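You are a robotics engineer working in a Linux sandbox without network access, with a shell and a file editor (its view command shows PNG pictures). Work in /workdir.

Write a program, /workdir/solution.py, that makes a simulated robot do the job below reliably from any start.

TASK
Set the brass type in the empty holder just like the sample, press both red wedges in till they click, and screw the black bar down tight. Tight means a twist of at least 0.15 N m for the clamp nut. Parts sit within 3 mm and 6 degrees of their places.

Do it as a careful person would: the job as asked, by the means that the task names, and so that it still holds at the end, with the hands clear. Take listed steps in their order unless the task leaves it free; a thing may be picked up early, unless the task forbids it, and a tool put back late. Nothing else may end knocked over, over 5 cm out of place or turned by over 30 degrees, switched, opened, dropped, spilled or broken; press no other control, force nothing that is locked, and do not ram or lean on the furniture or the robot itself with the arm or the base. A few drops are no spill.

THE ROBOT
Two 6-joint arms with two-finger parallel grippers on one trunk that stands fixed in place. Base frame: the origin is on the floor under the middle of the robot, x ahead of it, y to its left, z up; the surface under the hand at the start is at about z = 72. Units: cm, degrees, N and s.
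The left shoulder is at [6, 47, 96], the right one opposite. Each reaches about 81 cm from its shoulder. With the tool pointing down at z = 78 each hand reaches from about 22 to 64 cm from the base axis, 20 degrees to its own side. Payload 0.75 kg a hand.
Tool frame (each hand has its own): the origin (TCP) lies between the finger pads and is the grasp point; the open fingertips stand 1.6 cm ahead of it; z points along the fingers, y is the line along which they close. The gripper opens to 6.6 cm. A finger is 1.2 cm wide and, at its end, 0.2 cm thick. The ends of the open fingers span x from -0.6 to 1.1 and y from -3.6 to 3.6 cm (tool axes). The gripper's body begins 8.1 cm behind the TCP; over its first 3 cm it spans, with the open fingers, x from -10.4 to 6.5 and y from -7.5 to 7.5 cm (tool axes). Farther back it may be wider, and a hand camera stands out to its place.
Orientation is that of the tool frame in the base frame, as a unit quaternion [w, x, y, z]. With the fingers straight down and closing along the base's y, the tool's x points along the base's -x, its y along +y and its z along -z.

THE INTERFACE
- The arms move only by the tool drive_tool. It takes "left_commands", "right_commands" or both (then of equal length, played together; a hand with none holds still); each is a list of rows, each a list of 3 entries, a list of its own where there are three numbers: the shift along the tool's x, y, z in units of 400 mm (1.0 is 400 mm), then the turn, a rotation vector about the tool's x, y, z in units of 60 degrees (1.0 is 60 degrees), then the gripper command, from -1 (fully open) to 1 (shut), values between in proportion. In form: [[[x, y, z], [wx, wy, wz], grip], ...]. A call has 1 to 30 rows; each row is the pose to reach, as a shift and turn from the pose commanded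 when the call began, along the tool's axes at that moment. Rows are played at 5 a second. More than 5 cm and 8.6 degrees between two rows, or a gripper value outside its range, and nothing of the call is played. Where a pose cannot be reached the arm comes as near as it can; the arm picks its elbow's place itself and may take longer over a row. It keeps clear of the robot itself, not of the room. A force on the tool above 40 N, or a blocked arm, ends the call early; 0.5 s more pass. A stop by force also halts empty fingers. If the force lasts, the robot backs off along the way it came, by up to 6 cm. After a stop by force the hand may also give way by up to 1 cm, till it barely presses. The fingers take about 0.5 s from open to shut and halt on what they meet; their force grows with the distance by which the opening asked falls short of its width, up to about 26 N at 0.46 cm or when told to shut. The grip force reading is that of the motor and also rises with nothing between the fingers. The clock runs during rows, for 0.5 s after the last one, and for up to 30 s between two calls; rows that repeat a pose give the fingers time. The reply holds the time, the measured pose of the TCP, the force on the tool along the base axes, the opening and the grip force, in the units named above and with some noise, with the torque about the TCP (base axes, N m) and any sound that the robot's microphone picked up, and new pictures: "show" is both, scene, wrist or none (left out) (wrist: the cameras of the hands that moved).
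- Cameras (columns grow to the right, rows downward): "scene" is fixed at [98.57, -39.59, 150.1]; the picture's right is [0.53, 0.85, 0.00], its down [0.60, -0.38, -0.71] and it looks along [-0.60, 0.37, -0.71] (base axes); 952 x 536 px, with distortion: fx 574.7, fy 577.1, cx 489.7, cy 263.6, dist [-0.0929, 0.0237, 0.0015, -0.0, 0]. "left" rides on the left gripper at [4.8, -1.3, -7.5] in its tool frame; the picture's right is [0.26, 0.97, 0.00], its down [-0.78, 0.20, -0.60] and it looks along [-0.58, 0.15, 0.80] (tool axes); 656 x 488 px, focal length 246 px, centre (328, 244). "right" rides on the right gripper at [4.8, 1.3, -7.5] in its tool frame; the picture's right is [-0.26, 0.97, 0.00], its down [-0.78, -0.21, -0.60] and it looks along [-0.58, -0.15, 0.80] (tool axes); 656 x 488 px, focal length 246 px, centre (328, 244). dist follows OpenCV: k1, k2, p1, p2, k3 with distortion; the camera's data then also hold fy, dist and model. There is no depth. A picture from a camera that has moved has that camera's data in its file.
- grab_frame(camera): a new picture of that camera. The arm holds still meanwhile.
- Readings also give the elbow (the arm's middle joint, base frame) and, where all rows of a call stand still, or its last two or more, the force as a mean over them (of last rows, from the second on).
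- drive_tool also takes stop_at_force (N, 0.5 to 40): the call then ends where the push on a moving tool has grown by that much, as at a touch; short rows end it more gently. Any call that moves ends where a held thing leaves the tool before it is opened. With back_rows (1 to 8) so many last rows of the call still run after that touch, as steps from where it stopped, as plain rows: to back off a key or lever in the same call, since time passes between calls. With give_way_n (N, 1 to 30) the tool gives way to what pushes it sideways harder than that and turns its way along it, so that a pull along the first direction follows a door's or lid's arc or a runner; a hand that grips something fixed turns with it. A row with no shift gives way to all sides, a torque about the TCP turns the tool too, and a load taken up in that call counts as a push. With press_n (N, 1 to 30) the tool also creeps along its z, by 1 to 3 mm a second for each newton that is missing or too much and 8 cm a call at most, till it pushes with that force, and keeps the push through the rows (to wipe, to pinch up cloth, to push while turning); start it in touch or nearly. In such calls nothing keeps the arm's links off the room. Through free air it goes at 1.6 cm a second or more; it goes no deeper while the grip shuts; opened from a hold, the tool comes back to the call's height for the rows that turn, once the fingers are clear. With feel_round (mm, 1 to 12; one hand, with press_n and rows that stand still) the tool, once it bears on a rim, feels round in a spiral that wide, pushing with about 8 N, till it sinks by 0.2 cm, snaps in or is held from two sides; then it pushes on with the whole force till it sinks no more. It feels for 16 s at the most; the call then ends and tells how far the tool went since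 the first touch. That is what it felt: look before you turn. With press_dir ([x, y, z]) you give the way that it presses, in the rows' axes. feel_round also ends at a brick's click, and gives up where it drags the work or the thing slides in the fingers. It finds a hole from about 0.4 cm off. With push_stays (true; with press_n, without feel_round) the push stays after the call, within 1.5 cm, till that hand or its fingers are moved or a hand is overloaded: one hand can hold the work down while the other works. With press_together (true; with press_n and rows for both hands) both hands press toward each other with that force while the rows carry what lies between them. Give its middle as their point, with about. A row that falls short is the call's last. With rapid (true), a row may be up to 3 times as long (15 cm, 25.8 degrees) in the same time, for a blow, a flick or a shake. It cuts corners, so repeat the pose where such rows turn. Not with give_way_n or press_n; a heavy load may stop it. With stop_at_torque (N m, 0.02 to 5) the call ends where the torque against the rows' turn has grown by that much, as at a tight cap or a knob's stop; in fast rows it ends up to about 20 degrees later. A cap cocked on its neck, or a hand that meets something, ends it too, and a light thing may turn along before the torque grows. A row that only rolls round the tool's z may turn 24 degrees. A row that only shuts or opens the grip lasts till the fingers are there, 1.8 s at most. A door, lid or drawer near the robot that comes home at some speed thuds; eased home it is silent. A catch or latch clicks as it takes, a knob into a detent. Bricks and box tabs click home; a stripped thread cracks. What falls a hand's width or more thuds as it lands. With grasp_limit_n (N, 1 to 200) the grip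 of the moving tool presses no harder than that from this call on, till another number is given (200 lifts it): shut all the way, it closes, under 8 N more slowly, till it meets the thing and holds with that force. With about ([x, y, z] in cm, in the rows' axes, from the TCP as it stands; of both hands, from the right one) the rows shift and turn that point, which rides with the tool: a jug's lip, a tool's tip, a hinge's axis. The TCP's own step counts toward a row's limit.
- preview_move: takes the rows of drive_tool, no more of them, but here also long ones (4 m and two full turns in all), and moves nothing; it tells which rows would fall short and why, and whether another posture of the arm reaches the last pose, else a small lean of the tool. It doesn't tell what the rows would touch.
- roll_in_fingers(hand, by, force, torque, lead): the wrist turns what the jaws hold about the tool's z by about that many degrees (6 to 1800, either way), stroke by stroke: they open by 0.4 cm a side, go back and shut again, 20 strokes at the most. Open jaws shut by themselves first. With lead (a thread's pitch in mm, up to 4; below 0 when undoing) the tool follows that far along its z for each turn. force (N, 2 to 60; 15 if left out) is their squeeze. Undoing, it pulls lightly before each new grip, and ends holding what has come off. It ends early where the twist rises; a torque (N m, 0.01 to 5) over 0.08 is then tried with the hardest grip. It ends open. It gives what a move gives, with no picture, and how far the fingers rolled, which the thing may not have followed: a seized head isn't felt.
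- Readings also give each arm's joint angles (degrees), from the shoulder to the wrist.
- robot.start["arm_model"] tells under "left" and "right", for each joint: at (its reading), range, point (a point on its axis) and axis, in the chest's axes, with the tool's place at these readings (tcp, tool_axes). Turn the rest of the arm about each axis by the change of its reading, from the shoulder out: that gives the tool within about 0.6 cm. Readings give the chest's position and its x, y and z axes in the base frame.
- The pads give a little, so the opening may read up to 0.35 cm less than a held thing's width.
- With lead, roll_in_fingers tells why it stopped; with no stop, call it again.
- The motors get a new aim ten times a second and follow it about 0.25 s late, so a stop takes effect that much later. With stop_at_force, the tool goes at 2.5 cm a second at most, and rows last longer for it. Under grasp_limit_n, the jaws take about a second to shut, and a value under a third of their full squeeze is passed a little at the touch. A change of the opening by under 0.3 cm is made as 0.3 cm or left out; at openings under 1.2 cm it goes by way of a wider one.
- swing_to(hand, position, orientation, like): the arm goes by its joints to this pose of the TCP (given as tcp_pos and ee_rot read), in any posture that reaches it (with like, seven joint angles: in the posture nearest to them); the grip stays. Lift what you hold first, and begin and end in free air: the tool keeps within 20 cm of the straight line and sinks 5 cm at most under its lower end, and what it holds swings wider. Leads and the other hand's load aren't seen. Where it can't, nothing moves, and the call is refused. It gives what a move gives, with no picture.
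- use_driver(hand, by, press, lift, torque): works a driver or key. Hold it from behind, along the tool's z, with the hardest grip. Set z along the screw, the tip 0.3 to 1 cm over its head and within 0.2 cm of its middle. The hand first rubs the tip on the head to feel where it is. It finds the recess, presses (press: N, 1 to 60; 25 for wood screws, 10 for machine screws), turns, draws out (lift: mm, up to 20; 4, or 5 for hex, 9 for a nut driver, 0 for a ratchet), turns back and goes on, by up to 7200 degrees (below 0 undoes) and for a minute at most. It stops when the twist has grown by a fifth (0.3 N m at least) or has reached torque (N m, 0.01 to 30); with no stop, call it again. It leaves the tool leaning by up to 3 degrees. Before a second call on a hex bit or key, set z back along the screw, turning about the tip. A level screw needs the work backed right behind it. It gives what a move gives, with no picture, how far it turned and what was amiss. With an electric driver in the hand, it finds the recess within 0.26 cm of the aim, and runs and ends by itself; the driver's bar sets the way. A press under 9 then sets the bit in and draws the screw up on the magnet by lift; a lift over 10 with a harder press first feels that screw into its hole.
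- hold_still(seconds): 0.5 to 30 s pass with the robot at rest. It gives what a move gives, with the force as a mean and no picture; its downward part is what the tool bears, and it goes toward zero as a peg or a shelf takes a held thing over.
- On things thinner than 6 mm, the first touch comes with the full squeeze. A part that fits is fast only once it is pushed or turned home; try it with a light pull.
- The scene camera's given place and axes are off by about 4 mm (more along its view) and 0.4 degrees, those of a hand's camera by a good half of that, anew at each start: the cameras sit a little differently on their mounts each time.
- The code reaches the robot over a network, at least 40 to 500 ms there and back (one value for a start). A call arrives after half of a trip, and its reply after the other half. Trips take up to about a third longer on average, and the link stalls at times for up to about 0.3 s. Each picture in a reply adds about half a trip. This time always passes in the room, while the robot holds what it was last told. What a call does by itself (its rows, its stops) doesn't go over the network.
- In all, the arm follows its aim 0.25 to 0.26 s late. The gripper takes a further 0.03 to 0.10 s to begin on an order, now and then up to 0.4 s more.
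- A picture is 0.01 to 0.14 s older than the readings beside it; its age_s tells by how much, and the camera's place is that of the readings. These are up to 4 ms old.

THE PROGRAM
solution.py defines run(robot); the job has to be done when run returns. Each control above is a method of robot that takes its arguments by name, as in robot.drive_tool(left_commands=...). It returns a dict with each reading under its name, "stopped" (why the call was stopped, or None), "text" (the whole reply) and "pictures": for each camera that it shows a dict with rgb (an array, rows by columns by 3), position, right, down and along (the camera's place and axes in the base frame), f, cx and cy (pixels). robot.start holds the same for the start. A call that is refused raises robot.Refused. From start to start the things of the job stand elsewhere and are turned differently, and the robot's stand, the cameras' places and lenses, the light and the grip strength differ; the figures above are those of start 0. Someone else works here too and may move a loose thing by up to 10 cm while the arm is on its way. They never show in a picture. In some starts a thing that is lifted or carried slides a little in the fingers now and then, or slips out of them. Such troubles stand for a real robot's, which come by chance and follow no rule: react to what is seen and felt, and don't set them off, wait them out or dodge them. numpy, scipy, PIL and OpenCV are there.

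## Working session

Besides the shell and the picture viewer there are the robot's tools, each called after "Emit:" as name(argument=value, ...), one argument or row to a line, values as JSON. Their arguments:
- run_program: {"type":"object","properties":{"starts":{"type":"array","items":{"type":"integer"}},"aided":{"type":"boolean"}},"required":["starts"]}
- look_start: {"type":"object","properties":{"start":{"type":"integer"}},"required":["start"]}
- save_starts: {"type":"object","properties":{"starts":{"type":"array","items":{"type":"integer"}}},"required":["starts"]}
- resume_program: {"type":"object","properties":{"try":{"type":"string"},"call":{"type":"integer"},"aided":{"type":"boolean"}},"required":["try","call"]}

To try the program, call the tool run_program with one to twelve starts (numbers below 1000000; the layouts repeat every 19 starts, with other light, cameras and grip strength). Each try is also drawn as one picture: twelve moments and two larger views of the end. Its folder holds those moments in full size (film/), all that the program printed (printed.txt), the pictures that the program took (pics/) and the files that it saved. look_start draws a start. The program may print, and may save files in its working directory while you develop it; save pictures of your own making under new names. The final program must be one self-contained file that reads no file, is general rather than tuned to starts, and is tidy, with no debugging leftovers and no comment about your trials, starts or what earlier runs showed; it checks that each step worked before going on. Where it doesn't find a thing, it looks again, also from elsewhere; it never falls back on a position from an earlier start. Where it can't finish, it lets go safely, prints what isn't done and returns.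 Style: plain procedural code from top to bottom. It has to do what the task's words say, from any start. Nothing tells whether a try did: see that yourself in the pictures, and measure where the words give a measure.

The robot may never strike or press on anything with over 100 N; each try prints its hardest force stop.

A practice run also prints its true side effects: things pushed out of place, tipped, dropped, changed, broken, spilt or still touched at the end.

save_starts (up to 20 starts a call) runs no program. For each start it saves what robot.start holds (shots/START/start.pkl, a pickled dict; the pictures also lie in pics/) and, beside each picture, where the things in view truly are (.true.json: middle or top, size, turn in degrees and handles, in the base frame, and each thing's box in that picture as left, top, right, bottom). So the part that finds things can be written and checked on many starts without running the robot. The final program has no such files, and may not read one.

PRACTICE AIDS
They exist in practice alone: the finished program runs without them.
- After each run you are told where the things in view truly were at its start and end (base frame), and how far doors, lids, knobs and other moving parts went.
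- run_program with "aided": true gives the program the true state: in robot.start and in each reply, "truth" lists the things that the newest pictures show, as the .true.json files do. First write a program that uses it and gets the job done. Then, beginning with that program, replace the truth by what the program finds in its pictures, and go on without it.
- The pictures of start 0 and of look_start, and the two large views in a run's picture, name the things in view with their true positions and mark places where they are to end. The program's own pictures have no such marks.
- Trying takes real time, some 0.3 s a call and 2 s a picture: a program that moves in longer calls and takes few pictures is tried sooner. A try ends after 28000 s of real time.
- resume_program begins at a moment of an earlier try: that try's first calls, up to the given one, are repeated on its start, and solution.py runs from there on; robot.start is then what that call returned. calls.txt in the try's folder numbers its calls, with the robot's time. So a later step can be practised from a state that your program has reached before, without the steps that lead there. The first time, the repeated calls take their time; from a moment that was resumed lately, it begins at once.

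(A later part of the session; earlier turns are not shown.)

```bash
cd /workdir
for s in 0 3; do grep -E "ramp|step" runs/005_start$s/printed.txt | sed -E 's/ left t[0-9.]+ rt[0-9.]+ \[[^]]*\]//; s/ w 6.*//' | head -39; done | head -62; ls -l --time-style=full-iso runs/005*/printed.txt runs/005*/solution.py | cut -c30-
```

```text
2 ramp err [-0.29  0.61 -0.98] dq [ 0.1  0.7  0.5  0.   0.5 -0.5] F [-1.1, 1.2, 1.4]
3 ramp err [-0.36  0.19 -1.11] dq [-0.1  1.   0.2 -0.3 -0.  -0.4] F [0.9, 0.0, -0.1]
4 ramp err [-0.43 -0.02 -1.29] dq [-0.3  1.3  0.1  0.  -0.2 -0.5] F [0.8, -1.7, 0.4]
5 ramp err [-0.41  0.05 -1.49] dq [-0.2  1.6 -0.1 -0.6  0.1  0.1] F [1.6, -1.3, 0.1]
6 ramp err [-0.44  0.09 -1.8 ] dq [-0.2  1.9  0.1 -0.1 -0.1 -0.2] F [1.6, -1.3, -1.3]
7 ramp err [-0.49  0.06 -1.9 ] dq [-0.3  2.1 -0.2 -0.5  0.2 -0.2] F [1.7, -1.9, -1.1]
8 ramp err [-0.52  0.12 -1.98] dq [-0.1  2.   0.1 -0.7 -0.1 -0. ] F [1.5, -1.8, -1.3]
9 ramp err [-0.44  0.03 -1.95] dq [-0.2  2.1 -0.1 -0.5 -0.2  0.1] F [1.2, -2.4, -1.6]
10 ramp err [-0.53  0.05 -1.95] dq [-0.2  2.1 -0.1 -0.7  0.1 -0. ] F [1.8, -1.3, -1.2]
11 ramp err [-0.42  0.33 -1.77] dq [-0.   1.8  0.2 -0.1  0.1  0.4] F [1.8, -2.6, -2.1]
12 ramp err [-0.35  0.72 -1.61] dq [ 0.2  1.5  0.5  0.3  0.5 -0. ] F [0.2, 0.0, -0.2]
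13 ramp err [-0.39  0.69 -1.4 ] dq [ 0.1  1.2  0.6  0.3  0.6 -0. ] F [-1.9, 1.3, -0.4]
14 ramp err [-0.38  0.62 -1.15] dq [ 0.1  0.9  0.6 -0.1  0.6  0.4] F [-0.6, 2.2, 0.9]
15 ramp err [-0.28  0.6  -1.06] dq [ 0.3  0.7  0.8 -0.1 -0.1  0.4] F [-0.6, 1.2, 0.6]
16 ramp err [-0.3   0.44 -1.01] dq [-0.   0.8  0.5  0.   0.2  0.1] F [-1.4, 1.3, 1.1]
17 ramp err [-0.31  0.65 -0.98] dq [ 0.2  0.7  0.5 -0.1  0.6  0.5] F [-2.5, 2.8, 0.1]
18 ramp err [-0.33  0.59 -0.95] dq [0.1 0.6 0.7 0.2 0.4 0.3] F [-1.1, 1.2, -0.4]
19 ramp err [-0.3   0.66 -1.05] dq [ 0.2  0.6  0.9  0.4 -0.   0.2] F [-1.8, 2.2, 1.1]
20 ramp err [-0.29  0.57 -1.05] dq [ 0.2  0.9  0.3 -0.3  0.6  0.7] F [-1.4, 2.1, -0.5]
21 ramp err [-0.21  0.63 -0.94] dq [0.3 0.6 0.6 0.  0.2 0.3] F [-1.1, 1.8, 0.7]
22 ramp err [-0.26  0.6  -0.94] dq [ 0.2  0.5  0.8  0.3 -0.1 -0. ] F [-1.1, 0.7, 0.8]
23 ramp err [-0.37  0.62 -1.09] dq [ 0.2  0.6  0.9 -0.1  0.1  0.2] F [-1.3, 2.0, 0.1]
24 ramp err [-0.24  0.63 -1.01] dq [ 0.2  0.7  0.7  0.1  0.2 -0. ] F [-0.9, -0.2, 0.2]
25 ramp err [-0.32  0.84 -1.12] dq [ 0.2  0.6  0.9  0.4  0.4 -0. ] F [-1.7, 2.0, 0.7]
26 ramp err [-0.34  0.67 -1.06] dq [ 0.1  0.6  0.9  0.6  0.2 -0.4] F [-1.8, 1.6, 1.5]
27 ramp err [-0.5   0.22 -1.21] dq [-0.2  0.9  0.6  0.  -0.3 -0.3] F [-1.9, 1.1, 0.8]
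28 ramp err [-0.61  0.04 -1.36] dq [-0.3  1.2  0.3 -0.3 -0.1 -0.5] F [-1.1, 0.6, -0.5]
29 ramp err [-0.52  0.   -1.48] dq [-0.3  1.5  0.  -0.3 -0.1 -0.3] F [0.1, -0.7, -0.1]
30 ramp err [-0.43 -0.02 -1.62] dq [-0.3  1.8 -0.2 -0.3 -0.1 -0.1] F [0.9, -1.7, -1.0]
31 ramp err [-0.64  0.23 -2.15] dq [-0.2  2.1  0.2 -0.3 -0.  -0.1] F [1.4, -1.9, -1.2]
32 ramp err [-0.64  0.14 -2.13] dq [-0.3  2.1  0.2  0.  -0.1 -0.5] F [1.9, -2.4, -1.6]
33 ramp err [-0.53  0.19 -2.01] dq [-0.2  2.   0.1 -0.3 -0.1  0.3] F [2.0, -3.1, -0.9]
34 ramp err [-0.54  0.06 -2.03] dq [-0.3  2.1  0.2  0.2 -0.4 -0.2] F [1.7, -1.2, -1.4]
35 ramp err [-0.55  0.22 -2.06] dq [-0.2  2.1  0.1 -0.1  0.1 -0.5] F [2.2, -2.3, -1.2]
36 ramp err [-0.49  0.22 -2.07] dq [-0.1  2.1  0.  -0.4 -0.   0.2] F [1.6, -2.5, -1.9]
37 ramp err [-0.42  0.13 -1.95] dq [-0.1  2.1 -0.1 -0.3 -0.2 -0.2] F [2.9, -2.6, -1.4]
38 step err [-0.51  0.06 -1.88] dq [-0.2  1.9 -0.  -0.5 -0.  -0.4] F [1.9, -1.3, -1.8]
39 step err [-0.5   0.09 -1.85] dq [-0.2  1.9 -0.  -0.5 -0.  -0.3] F [1.5, -1.4, -1.7]
40 step err [-0.5   0.1  -1.84] dq [-0.2  1.8  0.1 -0.5 -0.  -0.3] F [2.5, -2.2, -1.5]
2 ramp err [ 0.    0.51 -0.76] dq [ 0.5  0.7  0.2 -0.5 -0.1 -0. ] F [0.3, -0.1, 1.6]
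3 ramp err [-0.11  0.21 -0.99] dq [ 0.3  1.   0.1 -0.4 -0.5 -0. ] F [0.8, -1.5, -0.2]
4 ramp err [-0.29  0.21 -1.28] dq [ 0.1  1.3  0.1 -0.4 -0.1  0.1] F [0.7, -1.1, -0.9]
5 ramp err [-0.44  0.03 -1.51] dq [-0.1  1.6  0.  -0.7 -0.1  0.4] F [2.6, -1.6, -1.1]
6 ramp err [-0.46  0.02 -1.68] dq [-0.3  1.8 -0.1  0.  -0.  -0.1] F [2.1, -1.5, -0.6]
7 ramp err [-0.46 -0.02 -1.91] dq [-0.2  2.1 -0.2 -0.5 -0.2 -0.2] F [1.8, -1.4, -1.1]
8 ramp err [-0.5  -0.06 -1.96] dq [-0.3  2.2 -0.2 -0.3 -0.1 -0.4] F [2.8, -1.4, -1.9]
9 ramp err [-0.53 -0.07 -1.91] dq [-0.3  2.1 -0.1 -0.3 -0.1 -0.3] F [2.8, -3.0, -2.1]
10 ramp err [-0.57 -0.03 -1.91] dq [-0.4  2.   0.1 -0.2 -0.1 -0.5] F [2.1, -2.3, -1.8]
11 ramp err [-0.51  0.34 -1.74] dq [-0.1  1.7  0.4  0.   0.2  0.2] F [-0.5, -0.2, -1.1]
12 ramp err [-0.49  0.52 -1.61] dq [ 0.1  1.3  0.7 -0.1  0.1  0.3] F [-0.5, 1.2, 0.0]
13 ramp err [-0.4   0.76 -1.35] dq [ 0.2  1.   0.7 -0.2  0.4  0.4] F [-0.2, 0.8, -0.1]
14 ramp err [-0.32  0.8  -1.11] dq [ 0.3  0.7  0.8 -0.1  0.4 -0. ] F [-0.6, 1.2, 0.6]
15 ramp err [-0.26  0.77 -0.97] dq [0.3 0.5 0.9 0.1 0.1 0.4] F [-1.8, 2.0, 0.7]
16 ramp err [-0.28  0.75 -1.01] dq [ 0.3  0.5  1.1  0.3 -0.2 -0.1] F [-1.7, 1.3, 1.3]
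17 ramp err [-0.28  0.81 -1.  ] dq [ 0.3  0.5  1.   0.3  0.2 -0. ] F [-2.3, 2.6, 0.6]
18 ramp err [-0.24  0.79 -0.98] dq [ 0.4  0.5  0.9 -0.2 -0.   0.3] F [-1.9, 1.9, 0.6]
19 ramp err [-0.33  0.81 -1.05] dq [0.3 0.6 0.9 0.1 0.3 0.3] F [-1.1, 1.2, 0.8]
20 ramp err [-0.31  0.8  -0.99] dq [ 0.2  0.5  1.   0.3  0.4 -0. ] F [-1.8, 2.4, 0.4]
21 ramp err [-0.34  0.77 -1.  ] dq [ 0.3  0.5  0.9 -0.1  0.2  0.3] F [-1.8, 3.2, 0.2]
22 ramp err [-0.24  0.7  -0.99] dq [ 0.2  0.7  0.5 -0.1  0.6  0.6] F [-1.8, 2.0, 0.4]
23 ramp err [-0.2   0.68 -0.88] dq [ 0.3  0.5  0.7  0.2  0.2 -0. ] F [-1.6, 1.6, 1.3]
24 ramp err [-0.31  0.68 -1.02] dq [ 0.2  0.5  1.   0.4 -0.  -0.3] F [-0.8, 1.2, 0.0]
 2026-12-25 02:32:24.780858047 +0000 runs/005_start0/printed.txt
 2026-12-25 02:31:51.723250161 +0000 runs/005_start0/solution.py
 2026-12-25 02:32:28.433041458 +0000 runs/005_start1/printed.txt
 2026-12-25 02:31:46.043915449 +0000 runs/005_start1/solution.py
 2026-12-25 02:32:24.920858053 +0000 runs/005_start2/printed.txt
 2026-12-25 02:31:48.318250455 +0000 runs/005_start2/solution.py
 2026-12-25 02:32:34.408858453 +0000 runs/005_start3/printed.txt
 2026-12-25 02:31:51.898724896 +0000 runs/005_start3/solution.py
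```

```bash
cd /workdir; ls -la tools runs shots | head -100
```

```text
runs:
total 36
drwxr-xr-x 9 agent agent 4096 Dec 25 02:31 .
drwxr-xr-x 8 agent agent 4096 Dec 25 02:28 ..
drwxr-xr-x 3 agent agent 4096 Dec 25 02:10 002_start1
drwxr-xr-x 4 agent agent 4096 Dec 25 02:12 003_start0
drwxr-xr-x 5 agent agent 4096 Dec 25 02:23 004_start0
drwxr-xr-x 4 agent agent 4096 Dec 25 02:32 005_start0
drwxr-xr-x 4 agent agent 4096 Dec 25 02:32 005_start1
drwxr-xr-x 4 agent agent 4096 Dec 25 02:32 005_start2
drwxr-xr-x 4 agent agent 4096 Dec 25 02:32 005_start3

shots:
total 84
drwxr-xr-x 21 agent agent 4096 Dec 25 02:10 .
drwxr-xr-x  8 agent agent 4096 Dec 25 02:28 ..
drwxr-xr-x  3 agent agent 4096 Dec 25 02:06 0
drwxr-xr-x  3 agent agent 4096 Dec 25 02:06 1
drwxr-xr-x  3 agent agent 4096 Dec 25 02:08 10
drwxr-xr-x  3 agent agent 4096 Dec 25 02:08 11
drwxr-xr-x  3 agent agent 4096 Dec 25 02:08 12
drwxr-xr-x  3 agent agent 4096 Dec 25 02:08 13
drwxr-xr-x  3 agent agent 4096 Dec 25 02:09 14
drwxr-xr-x  3 agent agent 4096 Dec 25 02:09 15
drwxr-xr-x  3 agent agent 4096 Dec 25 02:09 16
drwxr-xr-x  3 agent agent 4096 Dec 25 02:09 17
drwxr-xr-x  3 agent agent 4096 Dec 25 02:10 18
drwxr-xr-x  3 agent agent 4096 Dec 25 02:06 2
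drwxr-xr-x  3 agent agent 4096 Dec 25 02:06 3
drwxr-xr-x  3 agent agent 4096 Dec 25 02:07 4
drwxr-xr-x  3 agent agent 4096 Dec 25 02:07 5
drwxr-xr-x  3 agent agent 4096 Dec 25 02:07 6
drwxr-xr-x  3 agent agent 4096 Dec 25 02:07 7
drwxr-xr-x  3 agent agent 4096 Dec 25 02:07 8
drwxr-xr-x  3 agent agent 4096 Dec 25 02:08 9

tools:
total 84
drwxr-xr-x 2 agent agent 4096 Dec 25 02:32 .
drwxr-xr-x 8 agent agent 4096 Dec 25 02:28 ..
-rw-r--r-- 1 agent agent  624 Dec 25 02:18 a.py
-rw-r--r-- 1 agent agent  444 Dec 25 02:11 b.py
-rw-r--r-- 1 agent agent  480 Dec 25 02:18 c.py
-rw-r--r-- 1 agent agent 1089 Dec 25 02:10 common.py
-rw-r--r-- 1 agent agent 2003 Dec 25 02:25 d.py
-rw-r--r-- 1 agent agent  821 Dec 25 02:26 e.py
-rw-r--r-- 1 agent agent  260 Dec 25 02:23 ex.py
-rw-r--r-- 1 agent agent  825 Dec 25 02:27 f.py
-rw-r--r-- 1 agent agent 1202 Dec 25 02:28 g.py
-rw-r--r-- 1 agent agent  590 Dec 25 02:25 grid.py
-rw-r--r-- 1 agent agent  957 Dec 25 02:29 h.py
-rw-r--r-- 1 agent agent 1624 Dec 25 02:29 i.py
-rw-r--r-- 1 agent agent  969 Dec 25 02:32 j.py
-rw-r--r-- 1 agent agent 1942 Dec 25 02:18 kin.py
-rw-r--r-- 1 agent agent 1548 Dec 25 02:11 lib0.py
-rw-r--r-- 1 agent agent 2154 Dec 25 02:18 lib1.py
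-rw-r--r-- 1 agent agent  726 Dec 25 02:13 mont.py
-rw-r--r-- 1 agent agent 3144 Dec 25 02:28 mv.py
-rw-r--r-- 1 agent agent 3962 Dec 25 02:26 vis0.py
```

```bash
cd /workdir; cat tools/common.py tools/kin.py tools/lib1.py tools/vis0.py
```

```text
import pickle, json, numpy as np, cv2
def load(s):
    return pickle.load(open(f'/workdir/shots/{s}/start.pkl','rb'))
def truth(s):
    out={}
    for c in ('scene','left','right'):
        for t in json.load(open(f'/workdir/shots/{s}/pics/000_{c}.true.json'))['things']:
            out[(t['name'],tuple(t['centre']))]=t
    return list(out.values())
def proj(p,P):
    P=np.asarray(P,float); d=P-np.asarray(p['position'])
    x=d@np.asarray(p['right']);y=d@np.asarray(p['down']);z=d@np.asarray(p['along'])
    x=x/z;y=y/z
    if 'dist' in p:
        k1,k2,p1,p2,k3=p['dist'];r2=x*x+y*y
        s=1+k1*r2+k2*r2*r2+k3*r2**3
        x,y=x*s+2*p1*x*y+p2*(r2+2*x*x),y*s+p1*(r2+2*y*y)+2*p2*x*y
    return np.stack([p['cx']+p['f']*x,p['cy']+p.get('fy',p['f'])*y],-1)
def ortho(p,x0,x1,y0,y1,z,s):
    xs=np.arange(x0,x1,1/s);ys=np.arange(y0,y1,1/s)
    X,Y=np.meshgrid(xs,ys,indexing='ij')
    uv=proj(p,np.stack([X,Y,np.full_like(X,z)],-1)).astype(np.float32)
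    return cv2.remap(p['rgb'],uv[...,0],uv[...,1],cv2.INTER_CUBIC)
def save(n,im): cv2.imwrite(n,im[...,::-1] if im.ndim==3 else im)
import numpy as np, pickle, time, cv2
from types import SimpleNamespace as NS
from scipy.spatial.transform import Rotation as Rot
SH={'left':np.array([6.,47,96]),'right':np.array([6.,-47,96])}
SIGN={'left':np.array([-1,1,1,-1,1,-1.]),'right':np.ones(6)}
L1,L2,L3,OFF=30.594,30.0,19.974,11.31
QLO=np.array([-175,-104,2,-175,-105,-175.]);QHI=np.array([175,70,178,175,126,175.])
CT=np.array([[0,0,1],[0,1,0],[-1,0,0.]])
def rot(ax,a):
    a=np.radians(a);c,s=np.cos(a),np.sin(a);R=np.zeros(np.shape(a)+(3,3));i,j=(ax+1)%3,(ax+2)%3
    R[...,ax,ax]=1;R[...,i,i]=c;R[...,j,j]=c;R[...,i,j]=-s;R[...,j,i]=s;return R
def fk(h,q):
    q=np.asarray(q,float)
    A=rot(2,q[...,0]);U=A@rot(1,q[...,1]+OFF-90);F=A@rot(1,q[...,1]+q[...,2]-90)
    R=F@rot(0,q[...,3])@rot(1,q[...,4])@rot(0,q[...,5])@CT
    return SH[h]+L1*U[...,0]+L2*F[...,0]+L3*R[...,2],R
def ik(h,p,R):
    w=p-L3*R[...,2]-SH[h];r=np.hypot(w[...,0],w[...,1]);D=np.hypot(r,w[...,2]);a=np.arctan2(r,w[...,2])
    with np.errstate(invalid='ignore'):
        u=np.degrees(a-np.arccos((L1**2+D*D-L2**2)/(2*L1*D)));f=np.degrees(a+np.arccos((L2**2+D*D-L1**2)/(2*L2*D)))
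    q1=np.degrees(np.arctan2(w[...,1],w[...,0]));F=rot(2,q1)@rot(1,f-90)
    M=np.swapaxes(F,-1,-2)@R@CT.T
    q5=np.degrees(np.arccos(np.clip(M[...,0,0],-1,1)));q4=np.degrees(np.arctan2(M[...,1,0],-M[...,2,0]));q6=np.degrees(np.arctan2(M[...,0,1],M[...,0,2]))
    return np.stack([q1,u-OFF,f-u+OFF,q4,q5,q6],-1)
def ori(az,tilt,top=True):
    """tool leaning by tilt toward azimuth az; camera above (top) or below"""
    return rot(2,az)@rot(1,-tilt)@np.diag([-1.,1,-1])@rot(2,180. if top else 0.)
def pose(r,h):
    q=r[h+'_ee_rot']; return np.array(r[h+'_tcp_pos'],float), Rot.from_quat([q[1],q[2],q[3],q[0]]).as_matrix()
def joints(r,h): return np.delete(np.array(r[h+'_joint angles']),2)*SIGN[h]
def rv(R): return Rot.from_matrix(R).as_rotvec(degrees=True)
def vr(v): return Rot.from_rotvec(v,degrees=True).as_matrix()
S=NS(cmd={},grip={'left':-1.,'right':-1.},log=[],t=time.time())
def init(robot):
    S.robot=robot; S.r=robot.start
    for h in ('left','right'):
        S.cmd[h]=pose(robot.start,h)
def sync(h):
    p,R=S.cmd[h]; q=Rot.from_matrix(R).as_quat()[[3,0,1,2]]
    S.r=S.robot.swing_to(hand=h,position=[float(v) for v in p],orientation=[float(v) for v in q])
def play(h,path,show='none',tag='',**kw):
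    while len(path)>0:
        part,path=path[:30],path[30:]
        p0,R0=S.cmd[h]
        rows=[[(R0.T@(p-p0)/40).tolist(),(rv(R0.T@R)/60).tolist(),float(S.grip[h])] for p,R in part]
        t=time.time()
        r=S.robot.drive_tool(**{h+'_commands':rows},show='none' if path else show,**kw)
        S.cmd[h]=part[-1]; S.r=r
        if 'commanded pose is now the measured' in r['text']: S.cmd[h]=pose(r,h)
        odd=[l for l in r['text'].split('\n') if not l.startswith(('left_','right_','chest','clock','left joints','right joints'))]
        pm,Rm=pose(r,h);p,R=part[-1]
        print(len(S.log),tag,h,'t%.1f'%r['clock'],'rt%.1f'%(time.time()-t),p.round(2),'err',(pm-p).round(2),'dq',(joints(r,h)-ik(h,p,R)).round(1),'F',r[h+'_ft_force'],'w',r[h+'_width'],r[h+'_grasp_force'],*odd)
        r['cmd']=dict(S.cmd);r['hand']=h;r['tag']=tag;S.log.append(r)
        if r['stopped']: break
    return r
def line(h,p,R,step=2.5,astep=8.,hold=0,grip=None,**kw):
    p=np.array(p,float);p0,R0=S.cmd[h];w=rv(R0.T@R)
    if grip is not None: S.grip[h]=grip
    n=max(1,int(np.ceil(max(np.linalg.norm(p-p0)/step,np.linalg.norm(w)/astep))))
    return play(h,[(p0+(p-p0)*i/n,R0@vr(w*i/n)) for i in range(1,n+1)]+[(p,R)]*hold,**kw)
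def jmove(h,p,R,hold=0,grip=None,**kw):
    p=np.array(p,float);q0=ik(h,*S.cmd[h]);q1=ik(h,p,R)
    if grip is not None: S.grip[h]=grip
    assert np.all(q1>QLO) and np.all(q1<QHI),q1
    n=1
    while True:
        P,Rs=fk(h,q0+(q1-q0)*np.linspace(0,1,n+1)[:,None])
        if np.linalg.norm(np.diff(P,axis=0),axis=1).max()<4 and np.linalg.norm(rv(np.swapaxes(Rs[:-1],1,2)@Rs[1:]),axis=1).max()<8.4: break
        n+=1
    return play(h,list(zip(P[1:],Rs[1:]))+[(p,R)]*hold,**kw)
def dump(): pickle.dump(S.log,open('log.pkl','wb'))
from kin import *
def cam_of(p):
    return NS(c=np.array(p['position'],float),R=Rot.from_matrix(np.array([p['right'],p['down'],p['along']]).T).as_matrix(),f=np.array([p['f'],p.get('fy',p['f'])]),o=np.array([p['cx'],p['cy']])-.5,dist=p.get('dist'),rgb=p['rgb'])
def project(k,P):
    d=(P-k.c)@k.R; z=np.maximum(d[...,2:],.05); x=d[...,:2]/z
    if k.dist is not None:
        k1,k2,p1,p2,k3=k.dist;r2=np.minimum((x*x).sum(-1,keepdims=True),3);a,b=x[...,:1],x[...,1:]
        x=x*(1+k1*r2+k2*r2*r2)+np.concatenate([2*p1*a*b+p2*(r2+2*a*a),p1*(r2+2*b*b)+2*p2*a*b],-1)
    return x*k.f+k.o
def moved(k,x):
    n=NS(**vars(k));n.c=k.c+x[:3];n.R=vr(x[3:6])@k.R;return n
def sample(im,uv):
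    uv=uv.astype(np.float32);return cv2.remap(im,uv[...,0],uv[...,1],cv2.INTER_LINEAR)
MOUNT={'left':(np.array([4.765,-1.275,-7.44]),Rot.from_matrix(np.array([[0.2553,0.9669,0.0],[-0.7757,0.2047,-0.597],[-0.577,0.1525,0.8024]]).T).as_matrix()),
       'right':(np.array([4.765,1.275,-7.44]),Rot.from_matrix(np.array([[-0.2553,0.9669,0.0],[-0.7757,-0.2047,-0.597],[-0.577,-0.1525,0.8024]]).T).as_matrix())}
FING=np.array([[.8,-.1,1.8],[-.3,-.1,1.8],[.8,.25,1.8],[-.3,.25,1.8],[1.9,.4,-3.7],[1.9,2.2,-3.7],[2.5,.5,-4.6],[2.5,2.7,-4.6],[2.5,.5,-5.7],[2.5,2.7,-5.7],[-1.2,.5,-5.7],[-1.2,2.7,-5.7],[2,.6,-7],[2,2.7,-7],[-1,.6,-7],[-1,2.7,-7]])
def finger_mask(h,w,grow=8):
    c,R=MOUNT[h];k=NS(c=c,R=R,f=246.1,o=np.array([327.5,243.5]),dist=None);m=np.zeros((488,656),np.uint8)
    for s in (-1,1):
        P=(FING+[0,w/2,0])*[1,s,1]
        for part in (P[:6].tolist()+P[10:12].tolist(),P[4:]):
            cv2.fillConvexPoly(m,cv2.convexHull(np.clip(project(k,np.array(part)),-3000,3000).astype(np.int32)),1)
    return cv2.dilate(m,np.ones((2*grow+1,)*2,np.uint8))>0
SC=5.;X0,Y0=20.,-60.
GX,GY=np.meshgrid(X0+np.arange(280)/SC,Y0+np.arange(620)/SC,indexing='ij');G=np.stack([GX,GY,np.full_like(GX,72)],-1)
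def paint(k,hide=None):
    im=k.rgb.astype(np.float32)
    ok=np.ones(im.shape[:2],np.float32) if hide is None else (~hide).astype(np.float32)
    if k.dist is None: im=cv2.GaussianBlur(im,(0,0),1.5)
    uv=project(k,G);t=sample(im,uv);ok=sample(ok,uv)>.99
    r,g,b=np.moveaxis(t,-1,0)
    ok&=(b>r-2)&(r<150)&(b>g-5)&(np.linalg.norm(G-k.c,axis=-1)<3.2*(k.c[2]-72))
    f=np.log(b+25)-.6*np.log(r+25)
    w=cv2.erode(ok.astype(np.float32),np.ones((3,3)))
    bl=lambda s:cv2.GaussianBlur(f*w,(0,0),s)/(cv2.GaussianBlur(w,(0,0),s)+1e-3)
    return (bl(.7)-bl(4))*w,w
def match(k,hide,ref,rad,half=12):
    f,w=paint(k,hide);F,W=ref;out=[]
    cov=cv2.blur(w*W,(2*half+1,)*2);m=half+rad
    for i in range(m,f.shape[0]-m,8):
        for j in range(m,f.shape[1]-m,8):
            if cov[i,j]<.6: continue
            t=f[i-half:i+half+1,j-half:j+half+1]
            if t.std()<.01: continue
            c=cv2.matchTemplate(F[i-m:i+m+1,j-m:j+m+1],t,cv2.TM_CCORR_NORMED)
            a,b=np.unravel_index(c.argmax(),c.shape)
            if c[a,b]<.55 or min(a,b)==0 or max(a,b)==2*rad: continue
            da=.5*(c[a-1,b]-c[a+1,b])/(c[a-1,b]-2*c[a,b]+c[a+1,b]-1e-9);db=.5*(c[a,b-1]-c[a,b+1])/(c[a,b-1]-2*c[a,b]+c[a,b+1]-1e-9)
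            out.append((*G[i,j],(a-rad+da)/SC,(b-rad+db)/SC,c[a,b]))
    return np.array(out).reshape(-1,6)
def locate(k,hide,ref):
    for rad in (12,5,3):
        M=match(k,hide,ref,rad)
        if len(M)<8: return None,len(M),0
        d=(M[:,:3]-k.c)@k.R;tgt=M[:,:2]+M[:,3:5];x=np.zeros(6)
        def res(x):
            n=moved(k,x);r=d@n.R.T;return (n.c+r*(72-n.c[2])/r[:,2:])[:,:2]-tgt
        for s in (1,.5,.25,.15,.1,.07,.07)[(0 if rad>5 else 2):]:
            r=res(x);J=np.stack([(res(x+1e-3*e)-r)/1e-3 for e in np.eye(6)],-1);w=1/(1+(r*r).sum(1)/s**2)
            H=np.einsum('n,nia,nib->ab',w,J,J)/s**2+np.diag([1,1,1,.2,.2,.2]);x=x-np.linalg.solve(H,np.einsum('n,nia,ni->a',w,J,r)/s**2)
        k=moved(k,x)
    return k,len(M),np.median(np.linalg.norm(res(x),axis=1))
def tool_of(k,h):
    c,R=MOUNT[h];Rt=k.R@R.T;return k.c-Rt@c,Rt
```

```bash
cd /workdir; cat tools/mv.py tools/g.py tools/i.py tools/mont.py tools/ex.py
```

```text
import sys; sys.path.insert(0,'/workdir/tools')
from vis0 import *; from common import load,save
from scipy.optimize import least_squares
def segpts(segs,n):
    P=[];T=[];C=[]
    for (a,b,c),m in zip(segs,n):
        a=np.array(a,float);b=np.array(b,float);t=np.linspace(.08,.92,m)[:,None];P.append(a+(b-a)*t);T.append(np.tile((b-a)/np.linalg.norm(b-a),(m,1)));C.append(np.tile(c,(m,1)))
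    return np.vstack(P),np.vstack(T),np.vstack(C)
def search(k,P,T,C,rad,hide):
    uv=project(k,P);t=project(k,P+.01*T)-uv;t/=np.linalg.norm(t,axis=1,keepdims=True)+1e-9;n=t[:,::-1]*[1,-1]
    s=np.arange(-rad-2,rad+2.01,.5);im=k.rgb.astype(np.float32)
    pr=sum(sample(im,uv[:,None]+s[None,:,None]*n[:,None]+a*t[:,None]) for a in (-2,-1,0,1,2))/5
    f=(pr*C[:,None,:3]).sum(-1);g=(f[:,4:]-f[:,:-4]);line=(f[:,4:]+f[:,:-4])/2-f[:,2:-2]
    g=np.where(C[:,3:]==1,line*2,np.where(C[:,3:]==2,np.abs(g),g));s=s[2:-2]
    i=np.clip((g*np.exp(-.5*(s/(rad*.9))**2)).argmax(1),1,len(s)-2);r=np.arange(len(i));a,b,c=g[r,i-1],g[r,i],g[r,i+1]
    d=s[i]+.5*np.clip(.5*(a-c)/(a-2*b+c-1e-6),-1,1)
    ii=np.clip(uv.round().astype(int),0,[655,487]);ok=(b>10)&(b>=a)&(b>=c)&(uv>5).all(1)&(uv<[650,482]).all(1)&~hide[ii[:,1],ii[:,0]]
    return uv+d[:,None]*n,n,ok
def multifit(model,p0,cams,hides,radii=(6,4,3,2,2),free=True,sig=(.15,.3),dens=3,fixed=()):
    names=[n for n in p0 if n not in fixed];x=np.array([p0[n] for n in names]+[0.]*6*len(cams));m=len(names);x0=x.copy()
    P=lambda x:NS(**{**p0,**dict(zip(names,x))})
    for rad in radii:
        obs=[]
        for j,k in enumerate(cams):
            k=moved(k,x[m+6*j:]);sg=model(P(x),k.c);n=[max(2,int(dens*np.linalg.norm(np.subtract(a,b)))) for a,b,c in sg]
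            obs.append((k.c,n)+search(k,*segpts(sg,n),rad,hides[j]))
        def res(x):
            o=[]
            for j,(c,n,uv,nn,ok) in enumerate(obs):
                o.append(((project(moved(cams[j],x[m+6*j:]),segpts(model(P(x),c),n)[0])-uv)*nn).sum(1)[ok])
            return np.concatenate(o)
        for it in range(4):
            r=res(x);J=np.stack([(res(x+1e-4*e)-r)/1e-4 for e in np.eye(len(x))],1);w=1/(1+(r/(.15*rad+.1))**2)
            pw=np.r_[np.full(m,1.),np.tile(np.repeat(1/np.array(sig)**2,3),len(cams))*(1 if free else 1e6)]
            H=J.T@(J*w[:,None])+np.diag(pw);x=x-np.linalg.solve(H,J.T@(w*r)+pw*(x-x0))
    print('n',len(r),'med',np.median(np.abs(r)).round(2),{n:float(v.round(3)) for n,v in zip(names,x)})
    return P(x),[moved(k,x[m+6*j:]) for j,k in enumerate(cams)]
def draw(k,sg,sc=3,box=None,pad=12):
    im=cv2.resize(k.rgb,None,fx=sc,fy=sc,interpolation=cv2.INTER_CUBIC);uv=(project(k,segpts(sg,[max(2,int(5*np.linalg.norm(np.subtract(a,b)))) for a,b,c in sg])[0])+.5)*sc-.5
    for u in uv: cv2.circle(im,tuple(np.clip(u.round(),-1e4,1e4).astype(int)),1,(0,255,0),-1)
    if box:
        c=np.clip(np.median(uv,0),box/2,np.array(im.shape[1::-1])-box/2).astype(int);im=im[c[1]-box//2:c[1]+box//2,c[0]-box//2:c[0]+box//2]
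    return im
def loop(pts,c): return [(pts[i],pts[(i+1)%len(pts)],c) for i in range(len(pts))]
def rect(x0,x1,y0,y1,z,c): return loop([(x0,y0,z),(x1,y0,z),(x1,y1,z),(x0,y1,z)],c)
from mv import *
L=pickle.load(open('runs/004_start0/log.pkl','rb'));K=pickle.load(open('v/cams4.pkl','rb'))
def model(p,c):
    X,Y=p.X,p.Y;s=rect(X-p.w,X+p.w,Y-p.l,Y+p.l,p.top,(1,0,0,0))
    for sg in (-1,1):
        xa,xb=sorted([X+sg*p.xi,X+sg*p.xo]);ya,yb=Y+p.y0,Y+p.y1
        top=rect(xa,xb,ya,yb,p.top,(-1,0,0,0));bot=rect(xa,xb,ya,yb,p.floor,(1,0,0,0));dz=(p.top-p.floor)/(c[2]-p.top)
        for e,vis in enumerate([c[1]-ya,xb-c[0],yb-c[1],c[0]-xa]):
            if vis*dz>.15: s+=[top[e],bot[e]] if e!=2 else [top[e]]
            elif vis<0 and e!=2: s+=[top[e][:2]+((1,0,0,1),)]
        r=rect(X+sg*p.mx-p.mw,X+sg*p.mx+p.mw,Y+p.m0,Y+p.m1,p.floor,(1,-1,0,0));s+=[r[0],r[1],r[3]]+([r[2]] if c[1]<Y+6 else [])
    return s
ids=[2,3,4,5,9,11,12,14,15,53,29,43,47,20]
p,cams=multifit(model,dict(X=51.9,Y=-.5,w=4.85,l=12.1,top=73.8,floor=73.25,xi=1.1,xo=4.,y0=-6.95,y1=6.95,mx=2.55,mw=1.,m0=5.5,m1=6.9),[K[i] for i in ids],[finger_mask(L[i]['hand'],6.59) for i in ids],sig=(.03,.1))
for i,k in zip(ids,cams): print(i,(k.c-K[i].c).round(2),rv(k.R@K[i].R.T).round(2));K[i]=k
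pickle.dump(K,open('v/cams4b.pkl','wb'))
save('v/m.png',np.hstack([draw(K[i],model(p,K[i].c),2)[:,:900] for i in (4,53)]))
from mv import *
L=pickle.load(open('runs/004_start0/log.pkl','rb'));K=pickle.load(open('v/cams4b.pkl','rb'))
def axes(h,q):
    A=rot(2,q[0]);U=A@rot(1,q[1]+OFF-90);F=A@rot(1,q[1]+q[2]-90);F4=F@rot(0,q[3]);F5=F4@rot(1,q[4]);R=F5@rot(0,q[5])@CT
    e=SH[h]+L1*U[:,0];w=e+L2*F[:,0];return np.array([SH[h],SH[h],e,w,w,w]),np.array([A[:,2],A[:,1],A[:,1],F[:,0],F4[:,1],F5[:,0]]),e,w,R
def grav(h,q):
    P,A,e,w,R=axes(h,q);ms=[(.8,(SH[h]+e)/2+[0,0,5],1),(.75,(e+w)/2,2),(.9,w+9*R[:,2]-.8*R[:,0],5)]
    return np.array([sum(m*9.81*np.cross((c-P[j])/100,[0,0,-1])@A[j] for m,c,l in ms if j<=l) for j in range(6)])
for h in ('left','right'):
  ids=[i for i in K if L[i]['hand']==h and i not in (31,32,33,34,35,45,55)]
  Q=[ik(h,*pose(L[i],h)) for i in ids];TG=[grav(h,q) for q in Q]
  for mode in (0,1,2):
    def res(x,pr=True):
        o=[]
        for i,q,g in zip(ids,Q,TG):
            p,R=fk(h,q+x[:6]+(mode>0)*x[18:24]*g+(mode>1)*x[24:30]*np.tanh(g/.05));B=vr(x[9:12]);p=B@(p-[50,0,72])+[50,0,72]+x[6:9];R=B@R
            c,Rc=MOUNT[h];kc=p+R@(c+x[12:15]);kR=R@vr(x[15:18])@Rc;k=K[i];d=10*k.R[:,2]
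            o.append(np.r_[(kc+10*kR[:,2]-k.c-d)/.05,rv(kR@k.R.T)/.15])
        return np.r_[np.ravel(o),x/np.r_[[3]*6,[1]*3,[.3]*3,[.15]*3,[.2]*3,[.1,.2,.3,2,2,2],[1]*6]] if pr else np.array(o)*np.r_[[.05]*3,[.15]*3]
    x=least_squares(res,np.zeros(30),loss='soft_l1').x;r=res(x,False)
    print(h,mode,'off',x[:6].round(1),'base',x[6:12].round(2),'mount',x[12:18].round(2),'flex',x[18:24].round(2),'play',x[24:].round(2),'\n   rms',r.std(0).round(2))
  for i,q,g,e in zip(ids,Q,TG,r): print(i,e.round(2),g.round(1)[1:])
import sys,cv2,numpy as np
out=sys.argv[1]; cols=int(sys.argv[2]); sc=float(sys.argv[3]); fs=sys.argv[4:]
ims=[]
for f in fs:
    crop=None
    if '@' in f: f,c=f.split('@'); crop=list(map(int,c.split(',')))
    im=cv2.imread(f)
    if crop: im=im[crop[1]:crop[3],crop[0]:crop[2]]
    im=cv2.resize(im,None,fx=sc,fy=sc,interpolation=cv2.INTER_CUBIC if sc>1 else cv2.INTER_AREA)
    cv2.putText(im,f.split('/')[-1][:-4],(3,14),0,.5,(0,255,255),1); ims.append(im)
H=max(i.shape[0] for i in ims);W=max(i.shape[1] for i in ims)
ims=[cv2.copyMakeBorder(i,0,H-i.shape[0],0,W-i.shape[1],0) for i in ims]
while len(ims)%cols: ims.append(ims[0]*0)
cv2.imwrite(out,np.vstack([np.hstack(ims[i:i+cols]) for i in range(0,len(ims),cols)]))
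import pickle,sys,cv2,os
d=sys.argv[1]
L=pickle.load(open(d+'/log.pkl','rb'));os.makedirs(d+'/x',exist_ok=True)
for i,r in enumerate(L):
    for c,p in r.get('pictures',{}).items():
        if 'rgb' in p: cv2.imwrite(f'{d}/x/{i}{c[0]}.png',p['rgb'][...,::-1])
```

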